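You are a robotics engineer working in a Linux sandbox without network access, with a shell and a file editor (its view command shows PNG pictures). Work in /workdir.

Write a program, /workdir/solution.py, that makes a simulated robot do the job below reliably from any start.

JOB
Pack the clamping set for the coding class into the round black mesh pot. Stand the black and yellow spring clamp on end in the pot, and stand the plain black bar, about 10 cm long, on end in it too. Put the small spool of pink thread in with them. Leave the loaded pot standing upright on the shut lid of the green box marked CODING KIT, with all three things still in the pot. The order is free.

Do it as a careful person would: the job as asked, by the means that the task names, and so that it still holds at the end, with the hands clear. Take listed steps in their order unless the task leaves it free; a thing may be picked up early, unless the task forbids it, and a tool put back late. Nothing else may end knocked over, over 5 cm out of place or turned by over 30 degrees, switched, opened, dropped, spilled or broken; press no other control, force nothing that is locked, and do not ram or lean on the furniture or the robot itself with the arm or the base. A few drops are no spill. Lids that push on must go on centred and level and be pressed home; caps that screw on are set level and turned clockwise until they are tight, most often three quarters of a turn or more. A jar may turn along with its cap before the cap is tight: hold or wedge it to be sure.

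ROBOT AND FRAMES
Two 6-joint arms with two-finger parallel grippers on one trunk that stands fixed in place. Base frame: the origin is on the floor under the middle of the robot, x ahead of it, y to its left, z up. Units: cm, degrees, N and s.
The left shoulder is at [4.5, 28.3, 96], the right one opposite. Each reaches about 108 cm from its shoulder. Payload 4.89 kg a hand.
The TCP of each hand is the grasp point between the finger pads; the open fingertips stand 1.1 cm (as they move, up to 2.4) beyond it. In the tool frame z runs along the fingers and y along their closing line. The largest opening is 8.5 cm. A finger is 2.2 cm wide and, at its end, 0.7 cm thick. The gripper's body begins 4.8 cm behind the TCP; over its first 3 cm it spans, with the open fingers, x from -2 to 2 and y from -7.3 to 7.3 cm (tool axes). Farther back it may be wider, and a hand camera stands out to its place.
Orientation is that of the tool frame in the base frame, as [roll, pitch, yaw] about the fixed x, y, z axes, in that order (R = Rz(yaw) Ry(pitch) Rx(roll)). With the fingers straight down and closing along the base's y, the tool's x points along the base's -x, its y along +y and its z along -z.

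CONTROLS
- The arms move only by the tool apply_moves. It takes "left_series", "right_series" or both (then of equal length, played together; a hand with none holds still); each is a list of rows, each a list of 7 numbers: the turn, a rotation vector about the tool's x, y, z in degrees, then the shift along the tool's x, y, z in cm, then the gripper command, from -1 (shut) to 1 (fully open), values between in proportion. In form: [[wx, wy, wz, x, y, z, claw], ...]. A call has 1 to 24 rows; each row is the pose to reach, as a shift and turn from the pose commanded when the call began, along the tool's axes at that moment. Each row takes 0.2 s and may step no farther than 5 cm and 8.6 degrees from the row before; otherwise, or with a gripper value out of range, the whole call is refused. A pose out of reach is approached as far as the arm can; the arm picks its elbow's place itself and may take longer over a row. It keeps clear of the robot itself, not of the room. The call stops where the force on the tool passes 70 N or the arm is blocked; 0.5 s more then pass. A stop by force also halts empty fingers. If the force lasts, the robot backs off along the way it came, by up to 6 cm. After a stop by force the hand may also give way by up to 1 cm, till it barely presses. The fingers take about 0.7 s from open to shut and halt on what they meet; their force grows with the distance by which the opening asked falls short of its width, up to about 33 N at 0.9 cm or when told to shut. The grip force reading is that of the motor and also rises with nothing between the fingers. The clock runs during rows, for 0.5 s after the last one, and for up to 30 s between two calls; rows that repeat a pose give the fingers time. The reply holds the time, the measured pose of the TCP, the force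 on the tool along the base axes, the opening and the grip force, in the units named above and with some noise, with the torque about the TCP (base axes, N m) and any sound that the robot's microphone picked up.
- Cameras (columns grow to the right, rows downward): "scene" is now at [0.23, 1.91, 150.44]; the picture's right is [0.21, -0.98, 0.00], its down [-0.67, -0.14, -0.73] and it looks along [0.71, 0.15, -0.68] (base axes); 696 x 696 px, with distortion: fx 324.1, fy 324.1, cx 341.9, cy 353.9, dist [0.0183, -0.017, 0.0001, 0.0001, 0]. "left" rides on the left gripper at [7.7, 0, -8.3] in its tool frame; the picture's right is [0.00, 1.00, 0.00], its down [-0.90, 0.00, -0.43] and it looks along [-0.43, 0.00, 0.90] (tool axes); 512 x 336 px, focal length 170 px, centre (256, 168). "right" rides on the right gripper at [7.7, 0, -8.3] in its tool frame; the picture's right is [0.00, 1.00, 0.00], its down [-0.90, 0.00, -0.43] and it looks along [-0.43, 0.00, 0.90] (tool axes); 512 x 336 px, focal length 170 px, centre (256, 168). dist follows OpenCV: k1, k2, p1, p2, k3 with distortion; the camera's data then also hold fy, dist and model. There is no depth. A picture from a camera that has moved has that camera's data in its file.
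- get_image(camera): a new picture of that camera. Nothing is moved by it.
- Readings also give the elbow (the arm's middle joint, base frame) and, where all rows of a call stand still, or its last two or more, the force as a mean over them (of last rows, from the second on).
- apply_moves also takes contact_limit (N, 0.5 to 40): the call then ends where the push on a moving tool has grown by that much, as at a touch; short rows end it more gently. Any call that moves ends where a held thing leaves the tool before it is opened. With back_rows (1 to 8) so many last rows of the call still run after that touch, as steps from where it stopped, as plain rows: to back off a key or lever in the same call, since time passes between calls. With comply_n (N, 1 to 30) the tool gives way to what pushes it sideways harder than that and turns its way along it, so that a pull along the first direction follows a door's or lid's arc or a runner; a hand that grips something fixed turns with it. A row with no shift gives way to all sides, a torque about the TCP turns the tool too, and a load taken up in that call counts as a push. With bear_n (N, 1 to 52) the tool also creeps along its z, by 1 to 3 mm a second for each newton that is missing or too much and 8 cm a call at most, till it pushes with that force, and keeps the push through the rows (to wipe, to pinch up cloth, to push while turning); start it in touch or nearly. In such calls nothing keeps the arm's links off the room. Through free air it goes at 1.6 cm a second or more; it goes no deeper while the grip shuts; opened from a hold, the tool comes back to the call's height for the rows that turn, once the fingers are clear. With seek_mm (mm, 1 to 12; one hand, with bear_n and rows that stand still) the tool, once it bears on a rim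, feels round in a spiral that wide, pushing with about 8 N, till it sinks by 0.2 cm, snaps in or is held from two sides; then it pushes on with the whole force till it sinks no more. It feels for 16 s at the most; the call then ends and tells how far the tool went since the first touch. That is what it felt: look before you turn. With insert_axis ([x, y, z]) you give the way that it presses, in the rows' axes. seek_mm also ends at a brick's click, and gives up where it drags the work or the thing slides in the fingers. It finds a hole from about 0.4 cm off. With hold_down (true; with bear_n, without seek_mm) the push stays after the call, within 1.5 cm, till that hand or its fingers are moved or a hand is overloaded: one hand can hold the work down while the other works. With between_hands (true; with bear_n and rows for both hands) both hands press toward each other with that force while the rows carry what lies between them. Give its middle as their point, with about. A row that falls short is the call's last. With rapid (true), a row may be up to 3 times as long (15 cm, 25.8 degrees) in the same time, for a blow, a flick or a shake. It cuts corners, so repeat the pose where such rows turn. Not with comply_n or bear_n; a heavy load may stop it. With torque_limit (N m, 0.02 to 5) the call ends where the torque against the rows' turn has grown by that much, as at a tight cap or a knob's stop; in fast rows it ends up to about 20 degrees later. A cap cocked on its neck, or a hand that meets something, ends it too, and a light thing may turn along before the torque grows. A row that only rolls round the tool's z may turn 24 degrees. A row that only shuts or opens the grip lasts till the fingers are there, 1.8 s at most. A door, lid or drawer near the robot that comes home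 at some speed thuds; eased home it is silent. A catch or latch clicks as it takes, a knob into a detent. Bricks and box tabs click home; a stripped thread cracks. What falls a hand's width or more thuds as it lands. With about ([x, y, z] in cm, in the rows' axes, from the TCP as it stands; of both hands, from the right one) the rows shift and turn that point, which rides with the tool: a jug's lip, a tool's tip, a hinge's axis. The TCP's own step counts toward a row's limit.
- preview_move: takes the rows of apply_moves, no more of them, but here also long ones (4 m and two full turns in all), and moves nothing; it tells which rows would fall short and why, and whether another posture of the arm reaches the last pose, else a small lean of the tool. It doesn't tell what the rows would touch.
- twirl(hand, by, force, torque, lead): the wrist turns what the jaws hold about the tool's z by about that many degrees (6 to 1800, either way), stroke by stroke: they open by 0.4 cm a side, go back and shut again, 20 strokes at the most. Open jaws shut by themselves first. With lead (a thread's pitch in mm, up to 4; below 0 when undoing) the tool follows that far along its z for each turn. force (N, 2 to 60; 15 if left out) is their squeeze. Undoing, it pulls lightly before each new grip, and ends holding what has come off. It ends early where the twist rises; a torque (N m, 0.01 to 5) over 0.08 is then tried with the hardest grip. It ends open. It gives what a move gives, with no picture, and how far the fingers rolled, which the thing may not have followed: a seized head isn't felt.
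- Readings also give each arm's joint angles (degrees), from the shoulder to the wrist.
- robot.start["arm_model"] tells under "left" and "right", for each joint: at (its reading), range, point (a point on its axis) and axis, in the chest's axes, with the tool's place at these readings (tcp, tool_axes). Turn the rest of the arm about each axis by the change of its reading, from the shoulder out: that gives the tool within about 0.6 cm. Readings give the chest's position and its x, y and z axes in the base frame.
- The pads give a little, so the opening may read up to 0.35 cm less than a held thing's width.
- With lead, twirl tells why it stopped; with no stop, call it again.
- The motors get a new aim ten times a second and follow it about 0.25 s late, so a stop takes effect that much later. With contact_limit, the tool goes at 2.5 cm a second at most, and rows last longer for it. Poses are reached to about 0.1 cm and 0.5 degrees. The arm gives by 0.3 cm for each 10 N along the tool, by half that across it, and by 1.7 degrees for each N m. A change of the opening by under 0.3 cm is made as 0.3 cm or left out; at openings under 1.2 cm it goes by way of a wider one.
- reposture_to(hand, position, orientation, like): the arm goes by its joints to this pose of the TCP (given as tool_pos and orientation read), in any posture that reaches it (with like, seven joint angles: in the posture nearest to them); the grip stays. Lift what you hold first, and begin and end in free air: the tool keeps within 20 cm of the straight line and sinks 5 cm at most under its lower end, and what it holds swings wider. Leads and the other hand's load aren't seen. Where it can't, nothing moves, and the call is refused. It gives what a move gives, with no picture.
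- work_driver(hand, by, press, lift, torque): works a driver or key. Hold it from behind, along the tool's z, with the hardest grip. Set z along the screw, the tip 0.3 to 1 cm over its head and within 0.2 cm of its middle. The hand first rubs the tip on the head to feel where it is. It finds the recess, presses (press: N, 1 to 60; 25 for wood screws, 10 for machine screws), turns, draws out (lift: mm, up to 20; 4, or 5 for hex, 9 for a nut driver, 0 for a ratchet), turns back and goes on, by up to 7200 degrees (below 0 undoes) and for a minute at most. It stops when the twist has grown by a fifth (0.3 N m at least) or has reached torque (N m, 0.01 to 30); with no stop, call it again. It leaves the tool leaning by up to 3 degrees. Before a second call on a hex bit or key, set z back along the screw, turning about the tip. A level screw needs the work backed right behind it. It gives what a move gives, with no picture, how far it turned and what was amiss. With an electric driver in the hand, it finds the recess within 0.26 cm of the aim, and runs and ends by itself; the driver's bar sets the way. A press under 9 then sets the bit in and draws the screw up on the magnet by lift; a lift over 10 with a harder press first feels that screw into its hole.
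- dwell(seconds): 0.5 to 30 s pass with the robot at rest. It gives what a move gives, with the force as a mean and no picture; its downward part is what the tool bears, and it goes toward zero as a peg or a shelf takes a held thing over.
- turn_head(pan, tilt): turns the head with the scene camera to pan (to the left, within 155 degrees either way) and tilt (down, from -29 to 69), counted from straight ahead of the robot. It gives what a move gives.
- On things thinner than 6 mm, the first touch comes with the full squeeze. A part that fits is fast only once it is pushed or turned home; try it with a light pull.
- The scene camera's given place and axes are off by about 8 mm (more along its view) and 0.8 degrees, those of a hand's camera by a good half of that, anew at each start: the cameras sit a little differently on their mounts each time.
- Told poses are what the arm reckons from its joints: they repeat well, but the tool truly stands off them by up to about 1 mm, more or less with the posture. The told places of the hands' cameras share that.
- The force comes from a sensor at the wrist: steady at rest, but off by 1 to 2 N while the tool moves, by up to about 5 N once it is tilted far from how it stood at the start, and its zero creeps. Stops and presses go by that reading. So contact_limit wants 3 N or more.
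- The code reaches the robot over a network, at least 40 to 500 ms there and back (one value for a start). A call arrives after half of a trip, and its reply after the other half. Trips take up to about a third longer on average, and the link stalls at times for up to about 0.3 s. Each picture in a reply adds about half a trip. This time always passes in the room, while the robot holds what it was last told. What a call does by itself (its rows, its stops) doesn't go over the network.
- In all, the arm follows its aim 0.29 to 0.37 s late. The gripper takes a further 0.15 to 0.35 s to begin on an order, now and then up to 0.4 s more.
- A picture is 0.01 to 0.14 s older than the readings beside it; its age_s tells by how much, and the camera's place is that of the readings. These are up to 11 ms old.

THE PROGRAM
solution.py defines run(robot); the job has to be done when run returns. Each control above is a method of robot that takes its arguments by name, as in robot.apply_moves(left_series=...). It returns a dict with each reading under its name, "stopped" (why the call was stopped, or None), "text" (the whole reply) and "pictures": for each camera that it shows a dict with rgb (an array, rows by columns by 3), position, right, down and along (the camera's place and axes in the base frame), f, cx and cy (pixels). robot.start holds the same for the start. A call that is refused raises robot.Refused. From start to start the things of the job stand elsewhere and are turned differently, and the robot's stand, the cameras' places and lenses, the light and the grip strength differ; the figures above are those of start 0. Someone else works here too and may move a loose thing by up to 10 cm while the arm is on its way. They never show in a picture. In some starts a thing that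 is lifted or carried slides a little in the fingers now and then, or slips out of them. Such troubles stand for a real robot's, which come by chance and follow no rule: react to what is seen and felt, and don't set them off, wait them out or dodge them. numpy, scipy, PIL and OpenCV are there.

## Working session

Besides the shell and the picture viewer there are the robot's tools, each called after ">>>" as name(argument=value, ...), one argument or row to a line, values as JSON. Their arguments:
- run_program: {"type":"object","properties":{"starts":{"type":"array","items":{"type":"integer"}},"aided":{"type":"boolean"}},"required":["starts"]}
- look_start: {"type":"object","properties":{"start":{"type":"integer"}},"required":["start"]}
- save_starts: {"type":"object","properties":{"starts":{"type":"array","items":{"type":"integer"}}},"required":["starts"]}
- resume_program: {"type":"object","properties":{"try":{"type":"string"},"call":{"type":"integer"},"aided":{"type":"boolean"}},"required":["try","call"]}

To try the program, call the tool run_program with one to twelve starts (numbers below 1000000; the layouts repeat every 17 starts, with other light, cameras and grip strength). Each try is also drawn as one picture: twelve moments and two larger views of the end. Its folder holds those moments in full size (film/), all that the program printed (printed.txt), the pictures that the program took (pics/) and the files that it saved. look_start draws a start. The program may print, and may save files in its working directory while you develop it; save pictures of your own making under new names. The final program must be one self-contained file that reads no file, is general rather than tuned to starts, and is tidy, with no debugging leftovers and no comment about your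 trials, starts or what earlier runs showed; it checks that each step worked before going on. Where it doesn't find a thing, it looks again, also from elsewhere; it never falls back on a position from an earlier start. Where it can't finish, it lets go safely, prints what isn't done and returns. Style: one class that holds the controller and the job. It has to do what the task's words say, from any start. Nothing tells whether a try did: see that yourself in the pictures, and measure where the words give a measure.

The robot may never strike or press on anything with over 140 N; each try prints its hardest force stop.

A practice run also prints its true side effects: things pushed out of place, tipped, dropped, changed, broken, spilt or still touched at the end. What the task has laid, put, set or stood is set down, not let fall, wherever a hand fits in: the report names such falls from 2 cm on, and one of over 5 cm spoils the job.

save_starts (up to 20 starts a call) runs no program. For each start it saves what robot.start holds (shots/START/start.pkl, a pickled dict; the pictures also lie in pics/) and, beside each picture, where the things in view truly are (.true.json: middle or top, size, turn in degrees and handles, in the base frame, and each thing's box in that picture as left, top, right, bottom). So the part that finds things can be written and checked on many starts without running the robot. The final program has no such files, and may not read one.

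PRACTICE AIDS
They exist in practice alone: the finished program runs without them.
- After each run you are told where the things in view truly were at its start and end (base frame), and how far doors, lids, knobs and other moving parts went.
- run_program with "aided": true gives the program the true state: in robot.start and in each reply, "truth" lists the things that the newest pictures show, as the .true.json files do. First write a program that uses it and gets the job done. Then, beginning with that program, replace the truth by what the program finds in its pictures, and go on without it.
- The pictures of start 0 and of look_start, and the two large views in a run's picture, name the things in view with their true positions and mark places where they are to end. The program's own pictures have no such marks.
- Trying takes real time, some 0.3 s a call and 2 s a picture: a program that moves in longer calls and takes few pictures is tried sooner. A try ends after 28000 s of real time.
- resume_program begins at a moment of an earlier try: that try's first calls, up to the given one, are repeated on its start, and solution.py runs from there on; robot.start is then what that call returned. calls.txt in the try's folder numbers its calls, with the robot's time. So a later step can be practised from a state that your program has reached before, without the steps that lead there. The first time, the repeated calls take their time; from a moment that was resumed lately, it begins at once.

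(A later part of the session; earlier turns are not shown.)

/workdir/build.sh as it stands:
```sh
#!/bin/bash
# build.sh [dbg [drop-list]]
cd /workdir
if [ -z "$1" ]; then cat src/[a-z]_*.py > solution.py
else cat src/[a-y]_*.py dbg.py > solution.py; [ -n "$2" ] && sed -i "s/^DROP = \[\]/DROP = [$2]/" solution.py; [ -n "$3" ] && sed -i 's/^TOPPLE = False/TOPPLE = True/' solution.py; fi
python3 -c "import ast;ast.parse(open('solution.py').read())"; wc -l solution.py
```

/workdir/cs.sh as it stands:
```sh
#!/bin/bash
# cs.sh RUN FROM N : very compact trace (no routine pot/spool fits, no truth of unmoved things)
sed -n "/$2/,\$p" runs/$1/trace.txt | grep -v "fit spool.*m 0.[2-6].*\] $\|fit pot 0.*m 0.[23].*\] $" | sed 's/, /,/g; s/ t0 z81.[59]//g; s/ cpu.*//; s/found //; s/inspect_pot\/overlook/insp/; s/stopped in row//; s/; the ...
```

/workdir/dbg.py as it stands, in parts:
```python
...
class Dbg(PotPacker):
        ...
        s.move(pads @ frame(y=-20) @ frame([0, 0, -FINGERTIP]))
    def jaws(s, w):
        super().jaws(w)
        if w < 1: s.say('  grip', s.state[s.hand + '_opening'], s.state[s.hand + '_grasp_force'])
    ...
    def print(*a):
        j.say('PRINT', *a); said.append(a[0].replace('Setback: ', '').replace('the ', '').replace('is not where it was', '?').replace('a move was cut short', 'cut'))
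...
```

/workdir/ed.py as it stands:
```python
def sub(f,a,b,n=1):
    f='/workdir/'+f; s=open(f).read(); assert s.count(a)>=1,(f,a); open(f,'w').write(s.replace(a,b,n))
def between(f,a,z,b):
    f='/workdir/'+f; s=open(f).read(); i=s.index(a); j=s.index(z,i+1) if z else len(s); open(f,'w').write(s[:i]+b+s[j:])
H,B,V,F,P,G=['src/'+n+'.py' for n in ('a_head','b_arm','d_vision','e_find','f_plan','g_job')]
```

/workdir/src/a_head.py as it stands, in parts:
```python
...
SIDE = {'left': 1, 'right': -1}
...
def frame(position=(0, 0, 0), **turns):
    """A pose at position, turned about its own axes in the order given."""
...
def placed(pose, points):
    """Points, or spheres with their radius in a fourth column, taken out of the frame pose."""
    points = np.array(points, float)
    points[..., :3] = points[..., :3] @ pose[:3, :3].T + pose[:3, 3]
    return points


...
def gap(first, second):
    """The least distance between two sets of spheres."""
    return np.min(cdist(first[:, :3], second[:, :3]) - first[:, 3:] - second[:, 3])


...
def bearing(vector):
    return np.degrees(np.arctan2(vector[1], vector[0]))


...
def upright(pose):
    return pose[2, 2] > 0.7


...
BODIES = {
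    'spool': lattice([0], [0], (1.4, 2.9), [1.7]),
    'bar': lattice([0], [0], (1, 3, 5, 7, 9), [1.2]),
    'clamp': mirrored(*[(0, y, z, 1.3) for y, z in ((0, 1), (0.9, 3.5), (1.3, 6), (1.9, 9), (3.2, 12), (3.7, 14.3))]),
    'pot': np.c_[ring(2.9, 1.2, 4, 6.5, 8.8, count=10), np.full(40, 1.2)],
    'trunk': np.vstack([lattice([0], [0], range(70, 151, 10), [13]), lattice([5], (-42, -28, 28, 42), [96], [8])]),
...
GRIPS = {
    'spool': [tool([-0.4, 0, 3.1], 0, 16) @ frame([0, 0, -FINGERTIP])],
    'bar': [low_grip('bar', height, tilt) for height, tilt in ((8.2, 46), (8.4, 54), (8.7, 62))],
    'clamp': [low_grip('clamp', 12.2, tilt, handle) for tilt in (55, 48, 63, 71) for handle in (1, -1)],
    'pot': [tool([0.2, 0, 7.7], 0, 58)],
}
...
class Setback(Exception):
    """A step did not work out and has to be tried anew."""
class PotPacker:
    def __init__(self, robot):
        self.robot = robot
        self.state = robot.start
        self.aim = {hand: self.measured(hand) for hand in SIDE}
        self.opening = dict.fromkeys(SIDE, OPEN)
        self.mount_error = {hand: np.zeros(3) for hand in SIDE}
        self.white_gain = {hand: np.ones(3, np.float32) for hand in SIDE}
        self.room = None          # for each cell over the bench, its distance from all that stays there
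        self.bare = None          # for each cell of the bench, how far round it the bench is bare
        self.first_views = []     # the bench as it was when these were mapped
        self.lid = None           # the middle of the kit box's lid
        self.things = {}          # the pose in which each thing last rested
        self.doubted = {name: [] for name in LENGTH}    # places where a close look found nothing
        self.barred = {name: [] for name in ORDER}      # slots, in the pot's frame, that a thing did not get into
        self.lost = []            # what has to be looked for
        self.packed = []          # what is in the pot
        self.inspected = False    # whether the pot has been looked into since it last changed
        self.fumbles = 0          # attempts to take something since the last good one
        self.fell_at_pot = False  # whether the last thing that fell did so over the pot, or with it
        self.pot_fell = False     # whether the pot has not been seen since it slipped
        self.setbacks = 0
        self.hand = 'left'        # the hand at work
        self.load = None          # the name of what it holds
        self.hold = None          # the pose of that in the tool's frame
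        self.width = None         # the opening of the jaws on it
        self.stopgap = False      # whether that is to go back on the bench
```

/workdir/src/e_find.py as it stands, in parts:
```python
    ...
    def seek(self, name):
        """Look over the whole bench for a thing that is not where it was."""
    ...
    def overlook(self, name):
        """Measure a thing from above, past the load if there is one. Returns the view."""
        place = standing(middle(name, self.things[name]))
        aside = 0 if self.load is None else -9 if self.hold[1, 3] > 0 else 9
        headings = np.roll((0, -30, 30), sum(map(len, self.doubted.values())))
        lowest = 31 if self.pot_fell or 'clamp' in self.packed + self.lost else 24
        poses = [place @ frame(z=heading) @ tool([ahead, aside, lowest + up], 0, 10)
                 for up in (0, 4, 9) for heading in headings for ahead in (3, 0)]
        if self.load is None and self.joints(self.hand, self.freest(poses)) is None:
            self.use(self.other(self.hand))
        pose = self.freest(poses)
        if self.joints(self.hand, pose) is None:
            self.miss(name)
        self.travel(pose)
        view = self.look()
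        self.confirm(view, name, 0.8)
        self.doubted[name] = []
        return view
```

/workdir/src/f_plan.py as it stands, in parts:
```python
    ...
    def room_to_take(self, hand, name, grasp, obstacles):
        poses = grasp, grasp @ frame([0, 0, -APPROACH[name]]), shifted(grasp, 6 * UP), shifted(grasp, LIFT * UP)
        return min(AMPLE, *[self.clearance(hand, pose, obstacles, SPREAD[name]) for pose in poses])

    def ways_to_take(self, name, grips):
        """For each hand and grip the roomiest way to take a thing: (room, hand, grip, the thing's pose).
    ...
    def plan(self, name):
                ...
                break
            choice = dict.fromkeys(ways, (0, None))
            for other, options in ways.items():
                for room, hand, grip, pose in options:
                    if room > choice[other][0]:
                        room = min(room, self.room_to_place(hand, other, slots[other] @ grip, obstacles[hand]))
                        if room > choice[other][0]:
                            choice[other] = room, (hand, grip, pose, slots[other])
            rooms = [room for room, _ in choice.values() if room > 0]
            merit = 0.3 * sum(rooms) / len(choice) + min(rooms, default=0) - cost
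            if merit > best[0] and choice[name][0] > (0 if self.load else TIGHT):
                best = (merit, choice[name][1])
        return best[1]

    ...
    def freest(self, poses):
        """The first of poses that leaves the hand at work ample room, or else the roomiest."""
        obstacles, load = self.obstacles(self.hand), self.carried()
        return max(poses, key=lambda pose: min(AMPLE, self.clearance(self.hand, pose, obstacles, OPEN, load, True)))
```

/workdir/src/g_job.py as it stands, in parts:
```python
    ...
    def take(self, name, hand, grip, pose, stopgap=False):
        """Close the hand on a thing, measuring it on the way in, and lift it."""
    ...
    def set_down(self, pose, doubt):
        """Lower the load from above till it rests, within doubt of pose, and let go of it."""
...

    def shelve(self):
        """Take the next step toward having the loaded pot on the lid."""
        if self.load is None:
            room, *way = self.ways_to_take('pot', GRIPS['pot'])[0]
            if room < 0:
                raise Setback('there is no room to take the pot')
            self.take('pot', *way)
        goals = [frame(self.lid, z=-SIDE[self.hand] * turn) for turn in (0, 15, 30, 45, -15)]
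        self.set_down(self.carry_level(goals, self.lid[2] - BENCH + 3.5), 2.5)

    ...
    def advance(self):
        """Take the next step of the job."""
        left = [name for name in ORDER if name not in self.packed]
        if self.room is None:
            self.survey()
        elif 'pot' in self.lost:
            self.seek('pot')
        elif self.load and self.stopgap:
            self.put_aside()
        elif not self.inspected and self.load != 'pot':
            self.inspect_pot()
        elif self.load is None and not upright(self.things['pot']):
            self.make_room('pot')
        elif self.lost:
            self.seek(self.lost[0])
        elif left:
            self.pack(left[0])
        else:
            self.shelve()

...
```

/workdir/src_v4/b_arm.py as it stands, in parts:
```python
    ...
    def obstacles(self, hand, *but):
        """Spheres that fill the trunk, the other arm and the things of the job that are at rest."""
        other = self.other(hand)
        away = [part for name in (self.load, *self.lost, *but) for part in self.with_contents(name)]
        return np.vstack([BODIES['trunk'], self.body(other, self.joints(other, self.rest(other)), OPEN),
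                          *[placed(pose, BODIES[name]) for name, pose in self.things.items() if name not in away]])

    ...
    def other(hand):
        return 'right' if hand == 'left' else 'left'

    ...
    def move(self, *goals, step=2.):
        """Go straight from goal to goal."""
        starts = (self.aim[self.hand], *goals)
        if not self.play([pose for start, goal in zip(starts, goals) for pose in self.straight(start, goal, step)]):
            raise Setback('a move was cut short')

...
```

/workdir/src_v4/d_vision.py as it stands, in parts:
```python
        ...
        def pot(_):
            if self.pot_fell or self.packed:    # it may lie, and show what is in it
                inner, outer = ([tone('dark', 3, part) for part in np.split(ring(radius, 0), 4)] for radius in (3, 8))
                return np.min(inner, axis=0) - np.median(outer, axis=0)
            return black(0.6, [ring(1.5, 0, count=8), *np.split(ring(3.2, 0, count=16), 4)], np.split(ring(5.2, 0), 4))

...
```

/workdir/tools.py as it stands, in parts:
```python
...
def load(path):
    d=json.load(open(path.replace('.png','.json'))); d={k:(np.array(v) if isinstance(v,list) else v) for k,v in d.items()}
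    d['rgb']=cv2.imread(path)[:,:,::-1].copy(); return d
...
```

View /workdir/runs/030_start47/film.png

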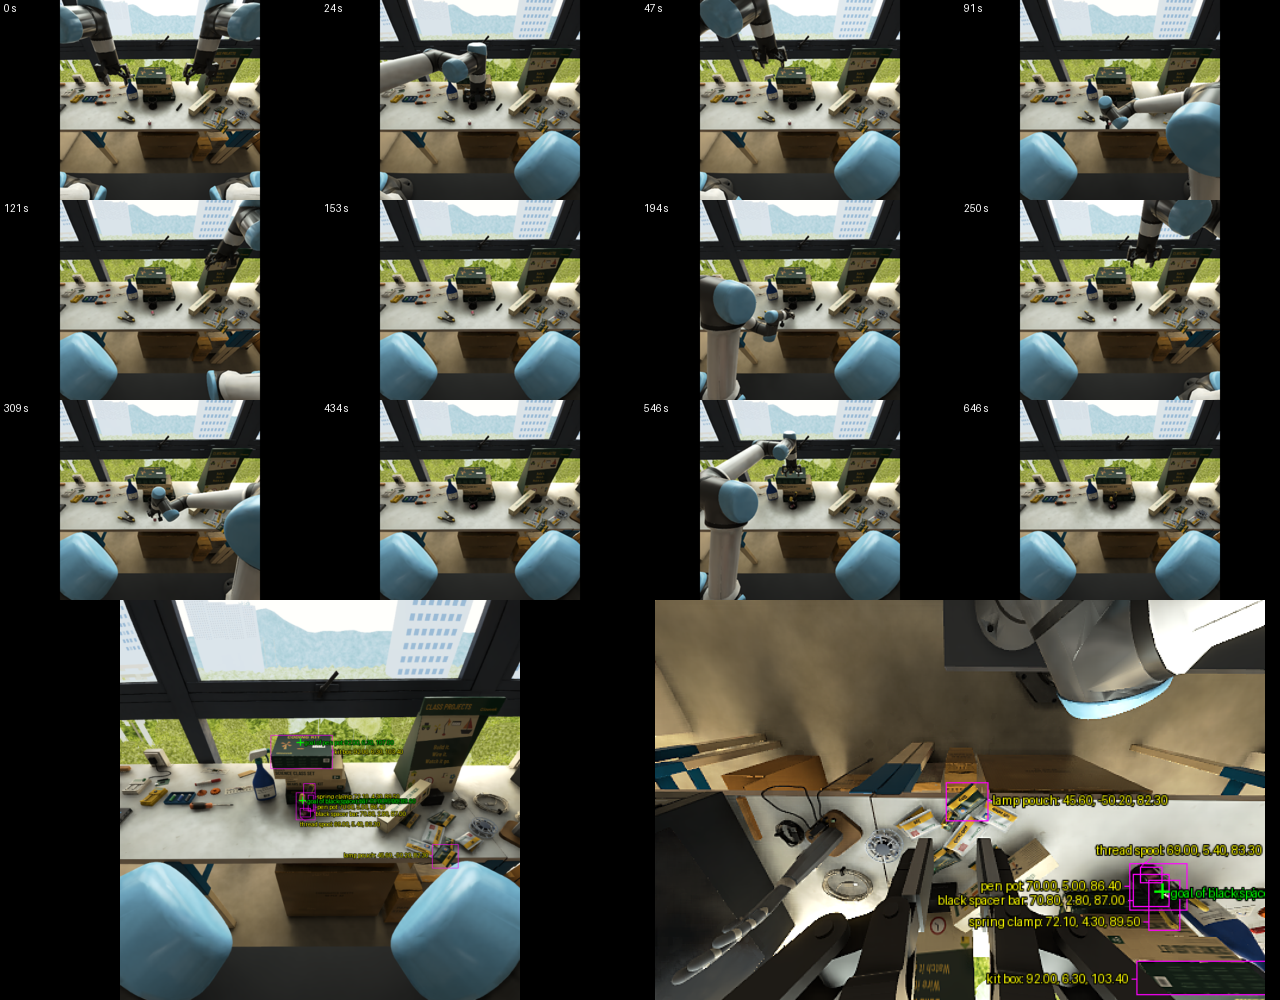

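```bash
cd /workdir && python3 - <<'E'
import pickle,numpy as np
L=pickle.load(open('runs/030_start63/log.pkl','rb'))['log']
print([(i,e['truth']['kit box']['centre'][:2]) for i,e in enumerate(L) if 'kit box' in e['truth']][10:])
for i in (24,25,27,28): print(i,L[i]['tag'],np.round(L[i]['aim'][:3,3],1),np.round(L[i]['aim'][:3,2],2))
E
grep -n "plan bar" runs/0*_start63/trace.txt runs/0*_start46/trace.txt runs/0*_start29/trace.txt; sed -n '/^ *21[0-9]\./p;/^ *26[0-9]\./p' runs/030_start47/trace.txt | cut -c1-130; python3 vf.py 3 x4 030_start47 39 40 51 62 22 66
```

```text
[(10, [97.0, 1.3]), (11, [97.0, 1.3]), (12, [97.0, 1.3]), (13, [97.0, 1.3]), (14, [97.0, 1.3]), (15, [97.0, 1.3]), (16, [97.0, 1.3]), (17, [96.0, -4.8]), (18, [96.0, -4.8]), (19, [96.0, -4.8]), (20, [92.0, -5.6]), (21, [96.0, -4.8]), (22, [96.0, -4.8]), (23, [96.0, -4.8]), (24, [95.2, -1.5]), (25, [95.2, -1.5]), (26, [96.0, -4.6]), (27, [95.2, -1.3]), (28, [95.2, -1.3]), (29, [95.2, -1.2]), (30, [96.0, -4.5]), (31, [96.0, -4.5]), (32, [96.0, -4.5]), (33, [96.0, -4.5]), (34, [97.1, 1.6]), (35, [92.0, -5.2]), (36, [95.2, -1.2]), (37, [96.0, -4.5]), (38, [96.0, -4.5]), (39, [96.0, -4.5]), (40, [92.0, -5.2]), (41, [97.1, 1.6]), (42, [92.0, -5.2]), (43, [96.0, -4.5]), (44, [92.0, -5.2])]
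24 take [ 81.2 -28.   96.1] [-0.28  0.63 -0.72]
25 take [ 80.4 -25.7  87.5] [-0.25  0.65 -0.72]
27 take [ 81.6 -29.   97.1] [-0.25  0.65 -0.72]
28 take [ 80.4 -25.7  87.5] [-0.25  0.65 -0.72]
runs/027_start63/trace.txt:25: 110.4 plan bar right tilt 46.0 slot 37.0 cpu 0.2
runs/027_start63/trace.txt:36: 142.7 plan bar right tilt 46.0 slot 37.0 cpu 0.08
runs/030_start63/trace.txt:25: 103.1 plan bar right tilt 46.0 slot -57.0 cpu 0.22
runs/030_start63/trace.txt:35: 128.0 plan bar right tilt 46.0 slot -57.0 cpu 0.17
runs/030_start63/trace.txt:47: 157.2 plan bar right tilt 46.0 slot -57.0 cpu 0.06
runs/024_start46/trace.txt:97: 305.8 plan bar right tilt 46.0 slot 47.0 cpu 0.11
runs/024_start46/trace.txt:108: 343.8 plan bar right tilt 46.0 slot 47.0 cpu 0.08
 215.7 PIC 39 take pot:[69.7, 5.1, 86.4] t0 z81.5
 215.7   fit spool 0/1 found [0.42, 1.0, 0.0] m 0.22 moved [0.27, 0.0] err [0.15, -0.04, 0.05] 
 215.7   fit spool 0/12 found [0.48, 0.75] m 0.47 moved [0.52, 1.29] err [-0.38, -0.06, -0.7] NONE
 219.5 PIC 40 take pot:[69.7, 5.1, 86.4] t0 z81.5
 219.5   fit spool 0/1 found [0.0, 0.22, 0.0] m 0.02 moved [0.46, 0.0] err [5.12, 2.45, 0.05] NONE
 219.5   fit spool 0/12 found [0.0, 0.0] m 0.0 moved [0.0, 0.0] err [4.65, 2.46, -0.7] NONE
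 219.5 PRINT Setback: the spool is not where it was.
 260.9 PIC 51 seek/overlook pot:[69.7, 5.1, 86.4] t0 z81.5
 260.9   fit spool 0/1 found [0.05, 1.0, 0.0] m 0.14 moved [0.18, 0.0] err [-0.02, -0.17, 0.05] NONE
 260.9   fit spool 0/12 found [0.04, 0.07] m 0.02 moved [0.76, 0.88] err [-0.66, -0.28, -0.7] NONE
 260.9 PRINT Setback: the spool is not where it was.
 267.0 PIC 52 inspect_pot/overlook pot:[69.7, 5.1, 86.4] t0 z81.5
 267.0   fit pot 0/2 found [0.57, 0.79, 0.7] m 0.25 moved [0.08, 0.0] err [-0.16, -0.16, 0.0] 
 267.0   fit spool 10/12 found [0.0, 0.0, 0.4] m 0.03 moved [1.37, 0.23] err [15.3, 3.26, -0.3] NONE
 267.0   fit spool 5/10 found [0.0, 0.0, 0.0] m 0.0 moved [0.24, 0.0] err [15.18, 3.36, 0.45] NONEgrep: runs/0*_start29/trace.txt: No such file or directory
```

View /workdir/v/a.png

```text
read_image /workdir/v/a.png failed: ret.returncode=1, ret.stderr=b'convert: the picture is 6144x2688 pixels; each side may be at most 4096\n'
```

```bash
cd /workdir && cat vf.py | head -50; python3 vf.py 3 x3,50 030_start47 39:0 51:0 62:0
```

```text
# vf.py RUN cols scale idx[:fit]...   overlays of the logged fits; half<0 = whole picture
from t_vis import *
def view_of(j,e):
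    j.hand=e['hand']; j.mount_error[j.hand]=e['mount']; j.white_gain[j.hand]=e['gain']; return j.prepare(e['pic'])
def draw(j,v,fits,sc,half=None,tone=None):
    im=(255*(v['rgb'][:,:,::-1]/255.)**.7).astype(np.uint8) if tone is None else cv2.cvtColor((np.clip(v[tone],0,1)*255).astype(np.uint8),8)
    im=cv2.resize(im,None,fx=sc,fy=sc,interpolation=cv2.INTER_CUBIC); allp=[]
    for name,pose in fits:
        for tone,c in OUTLINES[name]:
            P,N=j.outline(v,placed(pose,c)); p=j.project(v,P); allp.append(p)
            for q in p: cv2.circle(im,tuple(int(a) for a in (q+.5)*sc),1,(0,0,255) if tone!='pink' else (0,255,0),-1)
    if half is None: return im
    m=(np.vstack(allp).min(0)+np.vstack(allp).max(0))/2
    return cv2.getRectSubPix(im,(int(2*half*sc),int(2*half*sc)),tuple(float(a) for a in m*sc))
if __name__=='__main__':
    cols=int(sys.argv[1]); j=PotPacker(Fake); out=[]
    for a in sys.argv[2:]:
        if 'start' in a: L=pickle.load(open(f'runs/{a}/log.pkl','rb'))['log']; continue
        if a[0]=='x': sc,*half=map(float,a[1:].split(',')); half=half[0] if half else None; continue
        i,*k=map(int,a.split(':')); e=L[i]; F=[(f[0],f[4]) for f in (e['fits'] if not k else [e['fits'][k[0]]])]
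        im=draw(j,view_of(j,e),F,sc,half); cv2.putText(im,a,(5,18),0,.6,(0,0,255),2); out.append(im)
    sheet(out,cols,'v/a.png')
```

View /workdir/v/a.png

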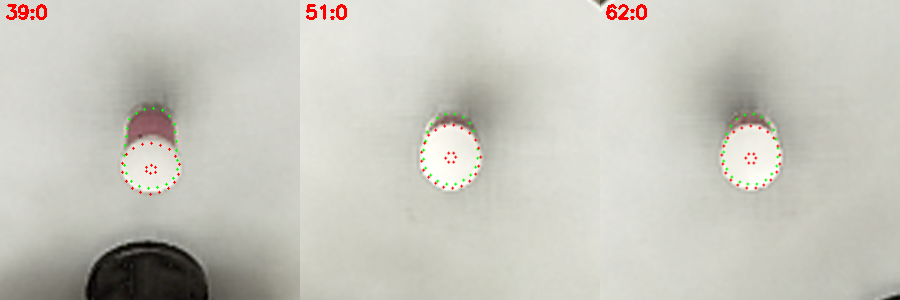

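```bash
cd /workdir && python3 - <<'E'
import pickle,numpy as np
L=pickle.load(open('runs/030_start63/log.pkl','rb'))['log']
for i in (25,27,28,29): print(i,{n:t['centre'] for n,t in L[i]['truth'].items()})
E
./cs.sh 030_start63 "PIC 26" 16 | cut -c1-140; python3 vf.py 2 x1.2 030_start63 24 25
```

```text
25 {'thread spool': [58.9, -5.5, 83.3], 'pen pot': [58.2, -6.7, 86.4], 'spring clamp': [58.6, 14.6, 82.7], 'black spacer bar': [77.4, -18.2, 82.4], 'kit box': [95.2, -1.5, 97.1], 'motor pack box': [73.6, -45.4, 88.0], 'first circuits lid': [92.0, -5.6, 87.7], 'tilt sensor pouch': [70.5, -48.0, 82.2], 'motors kit lid': [96.0, -4.8, 94.0], 'flat carton': [78.0, -16.0, 62.2], 'science class set lid': [95.1, -1.5, 100.3], 'light sensor pouch': [54.9, -47.0, 82.2], 'push switch pouch': [61.2, -55.2, 82.4]}
27 {'thread spool': [58.9, -5.5, 83.3], 'pen pot': [58.2, -6.7, 86.4], 'spring clamp': [58.6, 14.6, 82.7], 'black spacer bar': [77.4, -18.2, 82.4], 'kit box': [95.2, -1.3, 97.1], 'motor pack box': [73.6, -45.4, 88.0], 'tilt sensor pouch': [70.5, -48.0, 82.2], 'first circuits lid': [92.0, -5.3, 87.7], 'motors kit lid': [96.0, -4.6, 94.0], 'science class set lid': [95.1, -1.3, 100.3], 'coding kit lid': [97.0, 1.5, 106.6], 'light sensor pouch': [54.9, -47.0, 82.2], 'small speaker': [83.4, -62.3, 84.3]}
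28 {'thread spool': [58.9, -5.5, 83.3], 'pen pot': [58.2, -6.7, 86.4], 'spring clamp': [58.6, 14.6, 82.7], 'black spacer bar': [77.4, -18.2, 82.4], 'kit box': [95.2, -1.3, 97.1], 'motor pack box': [73.6, -45.4, 88.0], 'first circuits lid': [92.0, -5.3, 87.7], 'tilt sensor pouch': [70.5, -48.0, 82.2], 'motors kit lid': [96.0, -4.6, 94.0], 'flat carton': [78.0, -16.0, 62.2], 'science class set lid': [95.1, -1.3, 100.3], 'light sensor pouch': [54.9, -47.0, 82.2], 'push switch pouch': [61.2, -55.2, 82.4]}
29 {'thread spool': [58.9, -5.5, 83.3], 'pen pot': [58.2, -6.7, 86.4], 'spring clamp': [58.6, 14.6, 82.7], 'black spacer bar': [77.4, -18.2, 96.4], 'kit box': [95.2, -1.2, 97.1], 'first circuits lid': [92.0, -5.2, 87.7], 'motor pack box': [73.6, -45.4, 88.0], 'motors kit lid': [96.0, -4.5, 94.0], 'science class set lid': [95.2, -1.2, 100.3], 'tilt sensor pouch': [70.5, -48.0, 82.2], 'coding kit lid': [97.1, 1.6, 106.6], 'flat carton': [78.0, -16.0, 62.2], 'light sensor pouch': [54.9, -47.0, 82.2]}
 128.0 PIC 26 insp spool:[58.9,-5.5,83.3] t90 z81.4 pot:[58.2,-6.7,86.4]
 128.0 plan bar right tilt 46.0 slot -57.0
 134.7 PIC 27 take spool:[58.9,-5.5,83.3] t90 z81.4 pot:[58.2,-6.7,86.4]
 134.7 fit bar 0/1 [1.0,0.82] m 0.49 moved [0.08,0.06] err [0.08,-0.02,0.0] 
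 137.2 PIC 28 take spool:[58.9,-5.5,83.3] t90 z81.4 pot:[58.2,-6.7,86.4]
 137.2 fit bar 0/1 [1.0,0.76] m 0.45 moved [0.12,0.03] err [0.06,-0.13,0.0] 
 141.7 STOP right touch short [0.07,-0.26,0.28] F [0.7,2.3,3.1] op 4.07 z 84.52
 143.3 grip 1.6 25.8
 147.4 PIC 29 take spool:[58.9,-5.5,83.3] t90 z81.4 pot:[58.2,-6.7,86.4] bar:[77.4,-18.2,96.4] t0 z95.5
 149.1 fit bar 0/16 [0.99,0.76] m 0.43 moved [0.0,0.0] err [0.06,-0.13,-0.0] 
 154.9 PIC 30 insp spool:[58.9,-5.5,83.3] t90 z81.4 pot:[58.2,-6.7,86.4] bar:[59.8,2.4,100.0] t54 z95.4
 157.2 fit bar 0/16 [0.9,0.76] m 0.66 moved [0.0,0.0] err [0.16,0.02,0.1] 
 157.2 plan bar right tilt 46.0 slot -57.0
 162.5 PIC 31 insert/present spool:[58.9,-5.5,83.3] t90 z81.4 pot:[58.2,-6.7,86.4] bar:[64.2,-4.8,98.1] t90 z93.1
 164.2 fit bar 0/16 [0.94,0.76] m 0.61 moved [0.0,0.0] err [0.06,0.01,0.12] 
 178.2 STOP right touch short [0.05,-0.06,1.32] F [-0.5,-0.1,0.7] op 1.6 z 92.16
```

View /workdir/v/a.png

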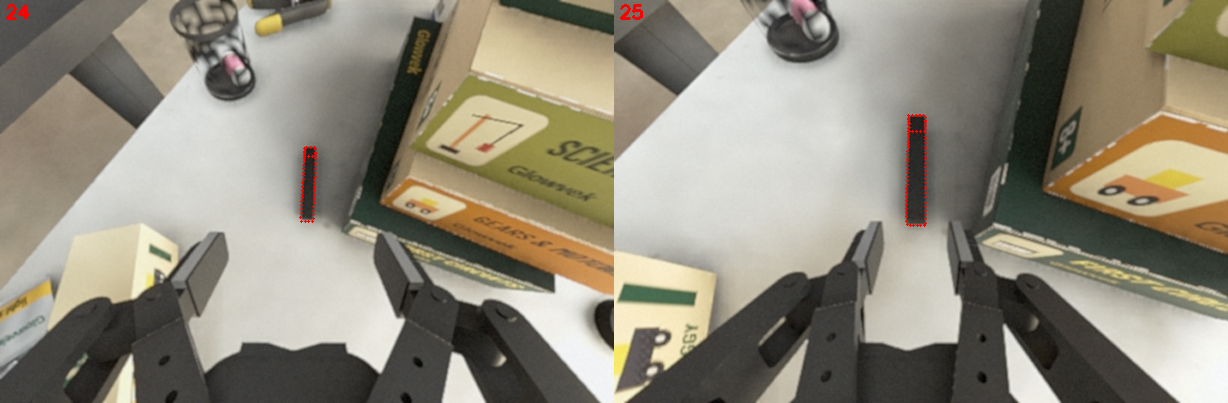

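```bash
cd /workdir && ./cs.sh 030_start62 "PRINT.*rim" 300 | grep -v "fit bar\|fit clamp 0/1\|fit spool\|fit pot 0/2.*\] $" | sed 's/spool:[^a-z]*t[0-9]* z[0-9.]* //; s/STOP left touch short/touch/; s/STOP right touch short/touch/' | cut -c1-150 | head -64
```

```text
 444.6 PRINT the clamp has caught on the rim.
 450.5 PIC 48 insp pot:[57.6,3.9,86.4] bar:[59.8,2.9,86.9] t90 z81.9 clamp:[56.5,-5.4,102.4] t11 z99.8
 452.5 plan clamp left tilt 83.91 slot 70.0
 459.6 PIC 49 insert/present pot:[57.6,3.9,86.4] bar:[59.8,2.9,86.9] t90 z81.9 clamp:[54.1,4.3,102.3] t78 z94.6
 467.9 touch [0.04,0.05,0.52] F [-0.5,-1.2,0.6] op 1.56 z 103.71
 467.9 PRINT the clamp has caught on the rim.
 475.0 PIC 50 insp pot:[57.6,3.9,86.4] bar:[59.9,2.9,86.9] t90 z81.9 clamp:[56.1,-5.5,102.5] t10 z99.9
 476.9 plan clamp left tilt 81.79 slot 60.0
 484.5 PIC 51 insert/present pot:[57.6,3.9,86.4] bar:[59.9,2.9,86.9] t90 z81.9 clamp:[54.3,5.0,102.4] t89 z94.8
 493.1 touch [-0.05,-0.04,0.78] F [-1.0,-1.3,2.2] op 1.56 z 103.77
 493.1 PRINT the clamp has caught on the rim.
 501.9 PIC 52 insp pot:[57.6,3.9,86.4] bar:[59.9,2.9,86.9] t90 z81.9 clamp:[56.1,-5.5,102.5] t11 z99.9
 503.9 plan clamp left tilt 83.38 slot 80.0
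 510.9 PIC 53 insert/present pot:[57.6,3.9,86.4] bar:[59.9,2.9,86.9] t90 z81.9 clamp:[54.1,3.8,102.3] t73 z94.7
 519.5 touch [0.03,0.03,0.26] F [-1.2,0.0,-0.6] op 1.56 z 103.84
 520.6 touch [0.14,0.56,3.0] F [-1.1,-0.8,-0.3] op 1.56 z 103.78
 526.3 touch [0.01,0.02,5.3] F [-1.2,-1.5,0.1] op 1.56 z 103.97
 535.4 touch [-0.05,0.03,3.64] F [-0.8,-1.0,0.6] op 1.56 z 97.78
 535.4 PIC 54 insert pot:[57.9,4.1,86.4] bar:[60.1,2.8,86.9] t90 z81.9 clamp:[60.4,0.5,93.0] t53 z86.2
 537.9 glimpse 0.07 0.57
 537.9 PRINT the clamp has missed the pot.
 543.8 STOP left short [-0.07,0.1,-2.69] F [-0.5,-0.8,0.2] op 1.56 z 105.81
 543.8 PRINT a move was cut short.
 545.9 STOP left short [-0.11,0.09,-2.03] F [-0.5,-1.1,0.0] op 1.56 z 106.47
 545.9 PRINT a move was cut short.
 545.9 PRINT a place is out of reach.
 548.3 STOP left short [-0.08,0.15,-1.08] F [-0.5,-0.3,-0.1] op 1.56 z 107.42
 548.3 PRINT a move was cut short.
 555.8 PIC 55 insp pot:[57.9,4.1,86.4] bar:[60.1,2.8,86.9] t90 z81.9 clamp:[56.1,-5.6,104.0] t9 z101.6
 555.8 fit pot 0/2 [0.46,0.23,0.54] m 0.22 moved [0.37,0.0] err [0.14,-0.19,0.0] NONE
 555.8 PRINT the pot is not where it was.
 561.2 PIC 56 insp pot:[57.9,4.1,86.4] bar:[60.1,2.8,86.9] t90 z81.9 clamp:[60.9,-5.1,103.9] t8 z101.6
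 561.2 fit pot 3/13 [0.44,0.26,0.37] m 0.18 moved [0.17,0.81] err [1.02,0.53,-0.9] NONE
 561.2 fit pot 0/2 [0.43,0.25,0.54] m 0.23 moved [0.47,0.0] err [0.2,-0.08,0.0] NONE
 561.2 PRINT the pot is not where it was.
 571.1 PIC 57 insp pot:[57.9,4.1,86.4] bar:[60.1,2.8,86.9] t90 z81.9 clamp:[51.7,-3.5,103.9] t9 z101.6
 571.1 fit pot 4/12 [0.38,0.28,0.3] m 0.17 moved [0.07,0.28] err [0.59,-0.37,-0.9] NONE
 571.1 fit pot 0/2 [0.46,0.21,0.53] m 0.22 moved [0.26,0.0] err [0.07,-0.28,0.0] NONE
 571.1 PRINT the pot is not where it was.
 599.7 search pot [56.5,5.5,86.4] true [57.9,4.1,86.4] 0
 603.3 PIC 67 insp pot:[57.9,4.1,86.4] bar:[60.1,2.8,86.9] t90 z81.9 clamp:[54.8,-3.7,103.9] t8 z101.6
 603.3 fit pot 0/11 [0.38,0.28,0.5] m 0.12 moved [2.41,15.29] err [0.56,1.57,-0.9] NONE
 611.2 plan clamp left tilt 81.99 slot -50.0
 618.0 PIC 68 insert/present pot:[57.9,4.1,86.4] bar:[60.1,2.8,86.9] t90 z81.9 clamp:[59.4,7.6,103.2] t55 z96.2
 633.1 touch [0.0,0.02,3.34] F [-1.9,-1.0,1.1] op 1.52 z 97.42
 633.1 PIC 69 insert pot:[58.2,4.1,86.4] bar:[60.4,2.9,86.9] t90 z81.9 clamp:[54.1,4.5,93.1] t46 z86.7
 635.6 glimpse 0.08 1.08
 635.6 PRINT the clamp has missed the pot.
 646.4 PIC 70 insp pot:[58.2,4.1,86.4] bar:[60.4,2.9,86.9] t90 z81.9 clamp:[56.6,-5.3,104.5] t17 z101.1
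 648.3 plan clamp left tilt 81.99 slot 20.0
 653.9 PIC 71 insert/present pot:[58.2,4.1,86.4] bar:[60.4,2.9,86.9] t90 z81.9 clamp:[54.7,6.1,103.6] t49 z97.0
 668.4 touch [-0.07,-0.02,3.18] F [-0.9,-0.8,-0.8] op 1.52 z 97.29
 668.4 PIC 72 insert pot:[58.1,4.1,86.4] bar:[60.3,2.8,86.9] t90 z81.9 clamp:[56.3,0.4,93.1] t45 z86.7
 670.9 glimpse 0.06 0.24
 670.9 PRINT the clamp has missed the pot.
 680.5 PIC 73 insp pot:[58.1,4.1,86.4] bar:[60.3,2.8,86.9] t90 z81.9 clamp:[57.0,-5.2,104.8] t21 z100.9
 682.5 plan clamp left tilt 81.99 slot 60.0
 689.9 PIC 74 insert/present pot:[58.1,4.1,86.4] bar:[60.3,2.8,86.9] t90 z81.9 clamp:[54.3,3.2,103.0] t59 z95.9
 703.6 touch [0.06,0.01,3.5] F [-1.1,-1.5,0.3] op 1.52 z 97.22
 703.6 PIC 75 insert pot:[58.4,4.7,86.4] bar:[60.6,3.5,86.9] t90 z81.9 clamp:[59.8,0.7,93.2] t50 z86.5
 706.1 glimpse 0.12 0.55
 716.3 PIC 76 insp pot:[58.4,4.7,86.4] bar:[60.6,3.5,86.9] t90 z81.9 clamp:[59.8,0.7,93.0] t54 z86.1
 716.3 fit pot 0/1 [0.37,0.53,0.44] m 0.14 moved [1.17,0.0] err [0.19,-0.17,0.0] NONE
 716.3 PRINT the pot is not where it was.
```

```bash
cd /workdir && cat t_vis.py | head -20; cat > t_ph.py <<'E'
from t_vis import *
import glob
for d in sorted(glob.glob('runs/027*/log.pkl'))[:6]+['runs/030_start47/log.pkl']:
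    D=pickle.load(open(d,'rb')); L=D['log']; J=PotPacker(Fake); J.room=D['room'].astype(float)
    e=[e for e in L if len(e['packed'])==3 and not e['load'] and e['things']['pot'][2,3]<85][-1]
    J.things=e['things']; J.packed=e['packed']; c=J.things['clamp']; b=bearing(c[:3,0]); b=(b+90)%180-90
    C=placed(c,BODIES['clamp']); out=[]; rm=[]
    for off in range(-90,91,15):
        g=frame(J.things['pot'][:3,3],z=b+off)@GRIPS['pot'][0]
        H=placed(g,BODIES['hand']); out.append(gap(H,C))
        rm.append(max(J.room_to_take(h,'pot',g,J.obstacles(h,'pot')) for h in SIDE))
    print(d[9:16],int(b),np.round(out,1).tolist()); 
    if '47' in d: print(np.round(rm,1).tolist())
E
python3 t_ph.py
```

```text
import glob, sys, time
from tools import *
exec(''.join(open(f).read() for f in sorted(glob.glob('src/[a-y]_*.py'))))
NAMES={'spool':'thread spool','pot':'pen pot','bar':'black spacer bar','clamp':'spring clamp'}
class Fake:
    start={h+k:v for h in SIDE for k,v in (('_tool_pos',[30,52*SIDE[h],122]),('_orientation',[180,0,180]))}
def toolpose(p):
    M=np.array([[0,1,0],[-0.9026,0,-0.4305],[-0.4305,0,0.9026]]); R=np.array([p['right'],p['down'],p['along']]).T@M
    T=np.eye(4); T[:3,:3]=R; T[:3,3]=p['position']-R@[7.7,0,-8.35]; return T
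def truepose(n,t):
    if n in('spool','pot'): return frame([*t['centre'][:2],t['foot_top_z'][0]])
    if n=='bar': return lying(n,t['centre'],t['yaw']+90)
    return lying(n,placed(frame(t['centre'],z=t['yaw']),[0,-2.2,0]),t["yaw"]+180)@frame([0,0,-.1])
def overlay(j,v,name,pose,sc=3,half=70):
    im=cv2.resize((255*(v['rgb'][:,:,::-1]/255.)**.7).astype(np.uint8),None,fx=sc,fy=sc,interpolation=cv2.INTER_CUBIC); allp=[]
    for tone,c in OUTLINES[name]:
        P,N=j.outline(v,placed(pose,c)); p=j.project(v,P); allp.append(p)
        for q in p: cv2.circle(im,tuple(int(a) for a in (q+.5)*sc),1,(0,0,255) if tone!='pink' else (0,255,0),-1)
    m=(np.vstack(allp).min(0)+np.vstack(allp).max(0))/2
    return cv2.getRectSubPix(im,(int(2*half*sc),int(2*half*sc)),tuple(float(a) for a in m*sc))
start58 -81 [-0.7, -0.3, 0.4, 1.1, 1.9, 2.7, 3.4, 2.6, 1.9, 1.0, 0.2, -0.5, -1.0]
start59 -11 [0.8, 1.4, 1.9, 2.4, 2.7, 2.9, 3.1, 2.8, 2.4, 1.9, 1.2, 0.6, -0.3]
start60 80 [-0.6, -0.7, -0.4, 0.2, 0.8, 1.6, 2.0, 1.6, 0.8, -0.1, -0.8, -1.2, -1.2]
start61 -9 [-1.3, -0.7, 0.2, 0.9, 1.6, 2.2, 2.5, 2.2, 1.9, 1.7, 1.2, 0.7, 0.3]
start62 10 [-1.0, -0.9, -0.5, 0.2, 1.0, 1.8, 2.3, 1.8, 1.0, 0.2, -0.5, -0.9, -0.9]
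start63 -1 [-0.9, -0.8, -0.5, 0.1, 0.9, 1.7, 2.3, 1.6, 0.9, 0.0, -0.6, -1.0, -1.0]
start47 62 [-1.8, -1.8, -1.2, -0.3, 0.7, 1.3, 2.0, 1.4, 0.7, 0.3, 0.1, 0.1, 0.2]
[0.7, 1.1, 0.2, 0.2, -0.6, -0.6, -0.6, -0.9, -1.0, -2.6, -4.9, -inf, -inf]
```

```bash
cd /workdir && python3 - <<'E'
import pickle,numpy as np
for r in ('030_start47','030_start64'):
    D=pickle.load(open(f'runs/{r}/log.pkl','rb')); h=(D['room']<=0).sum(2)
    print(r,'y from -8 to 20')
    for x in range(80,62,-1): print(x,''.join(f'{v:3d}' if v else '  .' for v in h[x-10,62:91]))
E
```

```text
030_start47 y from -8 to 20
80  22 23 23 25 25 25 25 24 24 24 25 25 25 25 25 25 25 25 25 25 23 23 23 23 23 23 23 22 22
79  20 20 21 21 21 21 21 21 21 11 11 16 16 16 22 22 22 19 19 21 21  8  8  8  .  .  .  .  .
78   8  9 10 20 20 11 11 11 11 11 11  8  8  8  9  9  9 10 10  9  8  7  7  7  .  .  .  .  .
77   7  7  7  7  8 11 11 10 10 10 10  8  8  8  8  8  9  9  9  9  7  7  7  7  .  .  .  .  .
76   .  .  .  6  7  9  9  9  9  9  9  .  .  .  .  .  9  9  8  7  7  7  7  6  .  .  .  .  .
75   .  .  .  6  7  8  8  9  9  .  .  .  .  .  .  .  .  .  8  7  7  7  6  .  .  .  .  .  .
74   .  .  .  .  7  8  8  9  .  .  .  .  .  .  .  .  .  .  .  .  .  .  .  .  .  .  .  .  .
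73   .  .  .  .  .  .  8  9  .  .  .  .  .  .  .  .  .  .  .  .  .  .  .  .  .  .  .  .  .
72   .  .  .  .  .  .  .  .  .  .  .  .  .  .  .  .  .  .  .  .  .  .  .  .  .  .  .  .  .
71   .  .  .  .  .  .  .  .  .  .  .  .  .  .  .  .  .  .  .  .  .  .  .  .  .  .  .  .  .
70   .  .  .  .  .  .  .  .  .  .  .  .  .  .  .  .  .  .  .  .  .  .  .  .  .  .  .  .  .
69   .  .  .  .  .  .  .  .  .  .  .  .  .  .  .  .  .  .  .  .  .  .  .  .  .  .  .  .  .
68   .  .  .  .  .  .  .  .  .  .  .  .  .  .  .  .  .  .  .  .  .  .  .  .  .  .  .  .  .
67   .  .  .  .  .  .  .  .  .  .  .  .  .  .  .  .  .  .  .  .  .  .  .  .  .  .  .  .  .
66   .  .  .  .  .  .  .  .  .  .  .  .  .  .  .  .  .  .  .  .  .  .  .  .  .  .  .  .  .
65   .  .  .  .  .  .  .  .  .  .  .  .  .  .  .  .  .  .  .  .  .  .  .  .  .  .  .  .  .
64   .  .  .  .  .  .  .  .  .  .  .  .  .  .  .  .  .  .  .  .  .  .  .  .  .  .  .  .  .
63   .  .  .  .  .  .  .  .  .  .  .  .  .  .  .  .  .  .  .  .  .  .  .  .  .  .  .  .  .
030_start64 y from -8 to 20
80  26 27 27 27 27 26 26 26 26 23 23 23 26 26 26 22 22 22 22 22 22 22 22 22 22 21 21 21 21
79  22 22 20 20 24 24 23 23 22 10 10  9  8  8  8  7  7  8 10 10 10  9  8  8  .  .  .  .  .
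78  22 22 14 12  9  9 10 10 10  9  9  9  8  8  8  7  7  8  8  8  8  8  8  8  .  .  .  .  .
77  22 22 14  7  7  8  8  8  8  8  9  9  8  .  8  8  8  8  8  8  8  8  8  8  .  .  .  .  .
76   .  .  .  6  6  6  8  8  8  8  .  .  .  .  .  .  .  8  8  .  .  6  6  .  .  .  .  .  .
75   .  .  .  .  .  6  8  8  9  .  .  .  .  .  .  .  .  .  .  .  .  .  .  .  .  .  .  .  .
74   .  .  .  .  .  6  9  9  .  .  .  .  .  .  .  .  .  .  .  .  .  .  .  .  .  .  .  .  .
73   .  .  .  .  .  .  9  .  .  .  .  .  .  .  .  .  .  .  .  .  .  .  .  .  .  .  .  .  .
72   .  .  .  .  .  .  .  .  .  .  .  .  .  .  .  .  .  .  .  .  .  .  .  .  .  .  .  .  .
71   .  .  .  .  .  .  .  .  .  .  .  .  .  .  .  .  .  .  .  .  .  .  .  .  .  .  .  .  .
70   .  .  .  .  .  .  .  .  .  .  .  .  .  .  .  .  .  .  .  .  .  .  .  .  .  .  .  .  .
69   .  .  .  .  .  .  .  .  .  .  .  .  .  .  .  .  .  .  .  .  .  .  .  .  .  .  .  .  .
68   .  .  .  .  .  .  .  .  .  .  .  .  .  .  .  .  .  .  .  .  .  .  .  .  .  .  .  .  .
67   .  .  .  .  .  .  .  .  .  .  .  .  .  .  .  .  .  .  .  .  .  .  .  .  .  .  .  .  .
66   .  .  .  .  .  .  .  .  .  .  .  .  .  .  .  .  .  .  .  .  .  .  .  .  .  .  .  .  .
65   .  .  .  .  .  .  .  .  .  .  .  .  .  .  .  .  .  .  .  .  .  .  .  .  .  .  .  .  .
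64   .  .  .  .  .  .  .  .  .  .  .  .  .  .  .  .  .  .  .  .  .  .  .  .  .  .  .  .  .
63   .  .  .  .  .  .  .  .  .  .  .  .  .  .  .  .  .  .  .  .  .  .  .  .  .  .  .  .  .
```

```bash
cd /workdir && python3 - <<'E'
from ed import *
sub(P,"""        headings = np.roll((0, -30, 30), sum(map(len, self.doubted.values())))
""","""        aheads = (-5, -2, 2) if name == 'spool' else (3, 0)    # a flange hides the thread from right above
        headings = np.roll((0, -30, 30), sum(map(len, self.doubted.values())))
""") if "sum(map(len, self.doubted" in open(P).read() else sub(F,"""        headings = np.roll((0, -30, 30), sum(map(len, self.doubted.values())))
""","""        aheads = (-5, -2, 2) if name == 'spool' else (3, 0)    # a flange hides the thread from right above
        headings = np.roll((0, -30, 30), sum(map(len, self.doubted.values())))
""")
sub(F,"for heading in headings for ahead in (3, 0)]","for heading in headings for ahead in aheads]")
sub(P,"""            rooms = [room for room, _ in choice.values() if room > 0]
""","""            rooms = [choice[other][0] for other, options in ways.items() if options[0][0] > 0]
""")
sub(B,"xx","xx") if False else None
sub(H,"""        self.fumbles = 0 ""","""        self.tips = 0             # how often the pot was tipped to make the spool roll
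        self.fumbles = 0 """)
between(G,"    def shelve(self):","        goals = [frame(self.lid","""    def take_pot(self, stopgap):
        \"\"\"Lift the pot. The map is coarse, so a tight way is felt out in the end if there is no other.\"\"\"
        room, *way = self.ways_to_take('pot', GRIPS['pot'])[0]
        if room < -0.4 * self.fumbles:
            self.fumbles += 1
            raise Setback('there is no room to take the pot')
        self.take('pot', *way, stopgap)

    def spool_in_way(self):
        \"\"\"Whether the spool has come to lie across the middle of the pot, with nothing else in there yet.\"\"\"
        if self.packed != ['spool'] or upright(self.things['spool']):
            return False
        return abs((self.things['spool'] - self.things['pot'])[:3, 3] @ self.things['spool'][:3, 1]) < 1.1

    def tip_pot(self):
        \"\"\"Tip the pot a little so that the spool rolls to its wall, the far one by choice, and stand it back.\"\"\"
        self.tips += 1
        self.take_pot(stopgap=True)
        level, axis = self.aim[self.hand], self.things['spool'][:3, 2]
        pivot = frame(level[:3, 3], z=bearing(axis) % 180)
        self.move(self.freest([pivot @ frame(x=angle) @ np.linalg.inv(pivot) @ level for angle in (24, -24)]),
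                  level, step=0.7)
        self.set_down(self.things['pot'], 2.5)

    def shelve(self):
        \"\"\"Take the next step toward having the loaded pot on the lid.\"\"\"
        if self.load is None:
            self.take_pot(stopgap=False)
""")
sub(G,"""        elif self.lost:
            self.seek(self.lost[0])
""","""        elif self.lost:
            self.seek(self.lost[0])
        elif self.load is None and self.tips < 2 and self.spool_in_way():
            self.tip_pot()
""")
s=open('dbg.py').read()
s=s.replace("    def jaws(s, w):","""    def tip_pot(s):
        print('tip'); super().tip_pot()
    def jaws(s, w):""",1)
open('dbg.py','w').write(s)
E
./build.sh dbg "" t;  awk 'length>120' src/*.py
```

```text
1437 solution.py
```

>>> run_program(
  starts=[64,61],
  aided=true,
)

```text
start 64: the program ran to its end; ended at 396 s after 214 calls; force stops 0; side effects: none; picture: runs/031_start64/film.png
truly, at the start (base frame, cm): thread spool middle [49.7, 6.9, 83.6], turned -152.0 degrees; pen pot middle [69.7, 5.1, 86.4], turned 6.0 degrees; spring clamp middle [57.7, 24.9, 82.7], turned -121.0 degrees; black spacer bar middle [68.5, -20.1, 82.4], turned 55.0 degrees; kit box middle [92.0, 6.3, 103.4], turned -91.0 degrees
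truly, at the end (base frame, cm): thread spool middle [91.7, 6.5, 108.5], turned -144.0 degrees; pen pot middle [90.4, 5.5, 111.6], turned 15.0 degrees; spring clamp middle [90.2, 3.2, 114.6], turned 175.0 degrees; black spacer bar middle [91.8, 3.9, 112.1], turned -129.0 degrees; kit box middle [92.0, 6.3, 103.4], turned -91.0 degrees; lamp pouch middle [45.6, -50.2, 82.3], turned -48.0 degrees
truly, parts that move: spray bottle trigger turns from 0 (shut) to 20 (open) degrees: -0 at the start, -0 to -0 on the way, -0 at the end; science class set lid turns from 0 (shut) to 130 (open) degrees: -0 at the start, -0 to -0 on the way, -0 at the end; coding kit lid turns from 0 (shut) to 130 (open) degrees: -0 at the start, -0 to -0 on the way, -0 at the end; motors kit lid turns from 0 (shut) to 130 (open) degrees: -0 at the start, -0 to -0 on the way, -0 at the end; first circuits lid turns from 0 (shut) to 130 (open) degrees: -0 at the start, -0 to -0 on the way, -0 at the end; middle window handle turns from 0 (shut) to 110 (open) degrees: -0 at the start, -0 to -0 on the way, -0 at the end
cut. tipx1 Done.

start 61: the program ran to its end; ended at 714 s after 556 calls; force stops 0; side effects: none; picture: runs/031_start61/film.png
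truly, at the start (base frame, cm): thread spool middle [65.3, -6.2, 83.6], turned 98.0 degrees; pen pot middle [61.2, 14.9, 86.4], turned -138.0 degrees; spring clamp middle [70.8, 42.7, 82.7], turned -82.0 degrees; black spacer bar middle [53.2, -21.4, 82.4], turned 29.0 degrees; kit box middle [97.0, 11.3, 103.4], turned -91.0 degrees
truly, at the end (base frame, cm): thread spool middle [65.8, -0.9, 82.9], turned 174.0 degrees; pen pot middle [61.2, 14.9, 86.4], turned -138.0 degrees; spring clamp middle [70.8, 42.7, 82.7], turned -82.0 degrees; black spacer bar middle [53.2, -21.4, 82.4], turned 29.0 degrees; kit box middle [97.0, 11.3, 103.4], turned -91.0 degrees
truly, parts that move: science class set lid turns from 0 (shut) to 130 (open) degrees: -0 at the start, -0 to -0 on the way, -0 at the end; coding kit lid turns from 0 (shut) to 130 (open) degrees: -0 at the start, -0 to -0 on the way, -0 at the end; first circuits lid turns from 0 (shut) to 130 (open) degrees: -0 at the start, -0 to -0 on the way, -0 at the end; motors kit lid turns from 0 (shut) to 130 (open) degrees: -0 at the start, -0 to -0 on the way, -0 at the end; spray bottle trigger turns from 0 (shut) to 20 (open) degrees: -0 at the start, -0 to -0 on the way, -0 at the end; test key slides from 0 (shut) to 2 (open) mm: -0 at the start, -0 to -0 on the way, -0 at the end
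cut. spool ?.x2 spool is off its place. spool ?.x5 spool is off its place. spool ?.x2 spool is off its place. spool ?.x3 spool is off its place. spool ?.x6 spool is off its place. spool ?. spool is off its place. Not done: spool is not in pot; bar is not in pot; clamp is not in pot; pot does not stand on lid.
```

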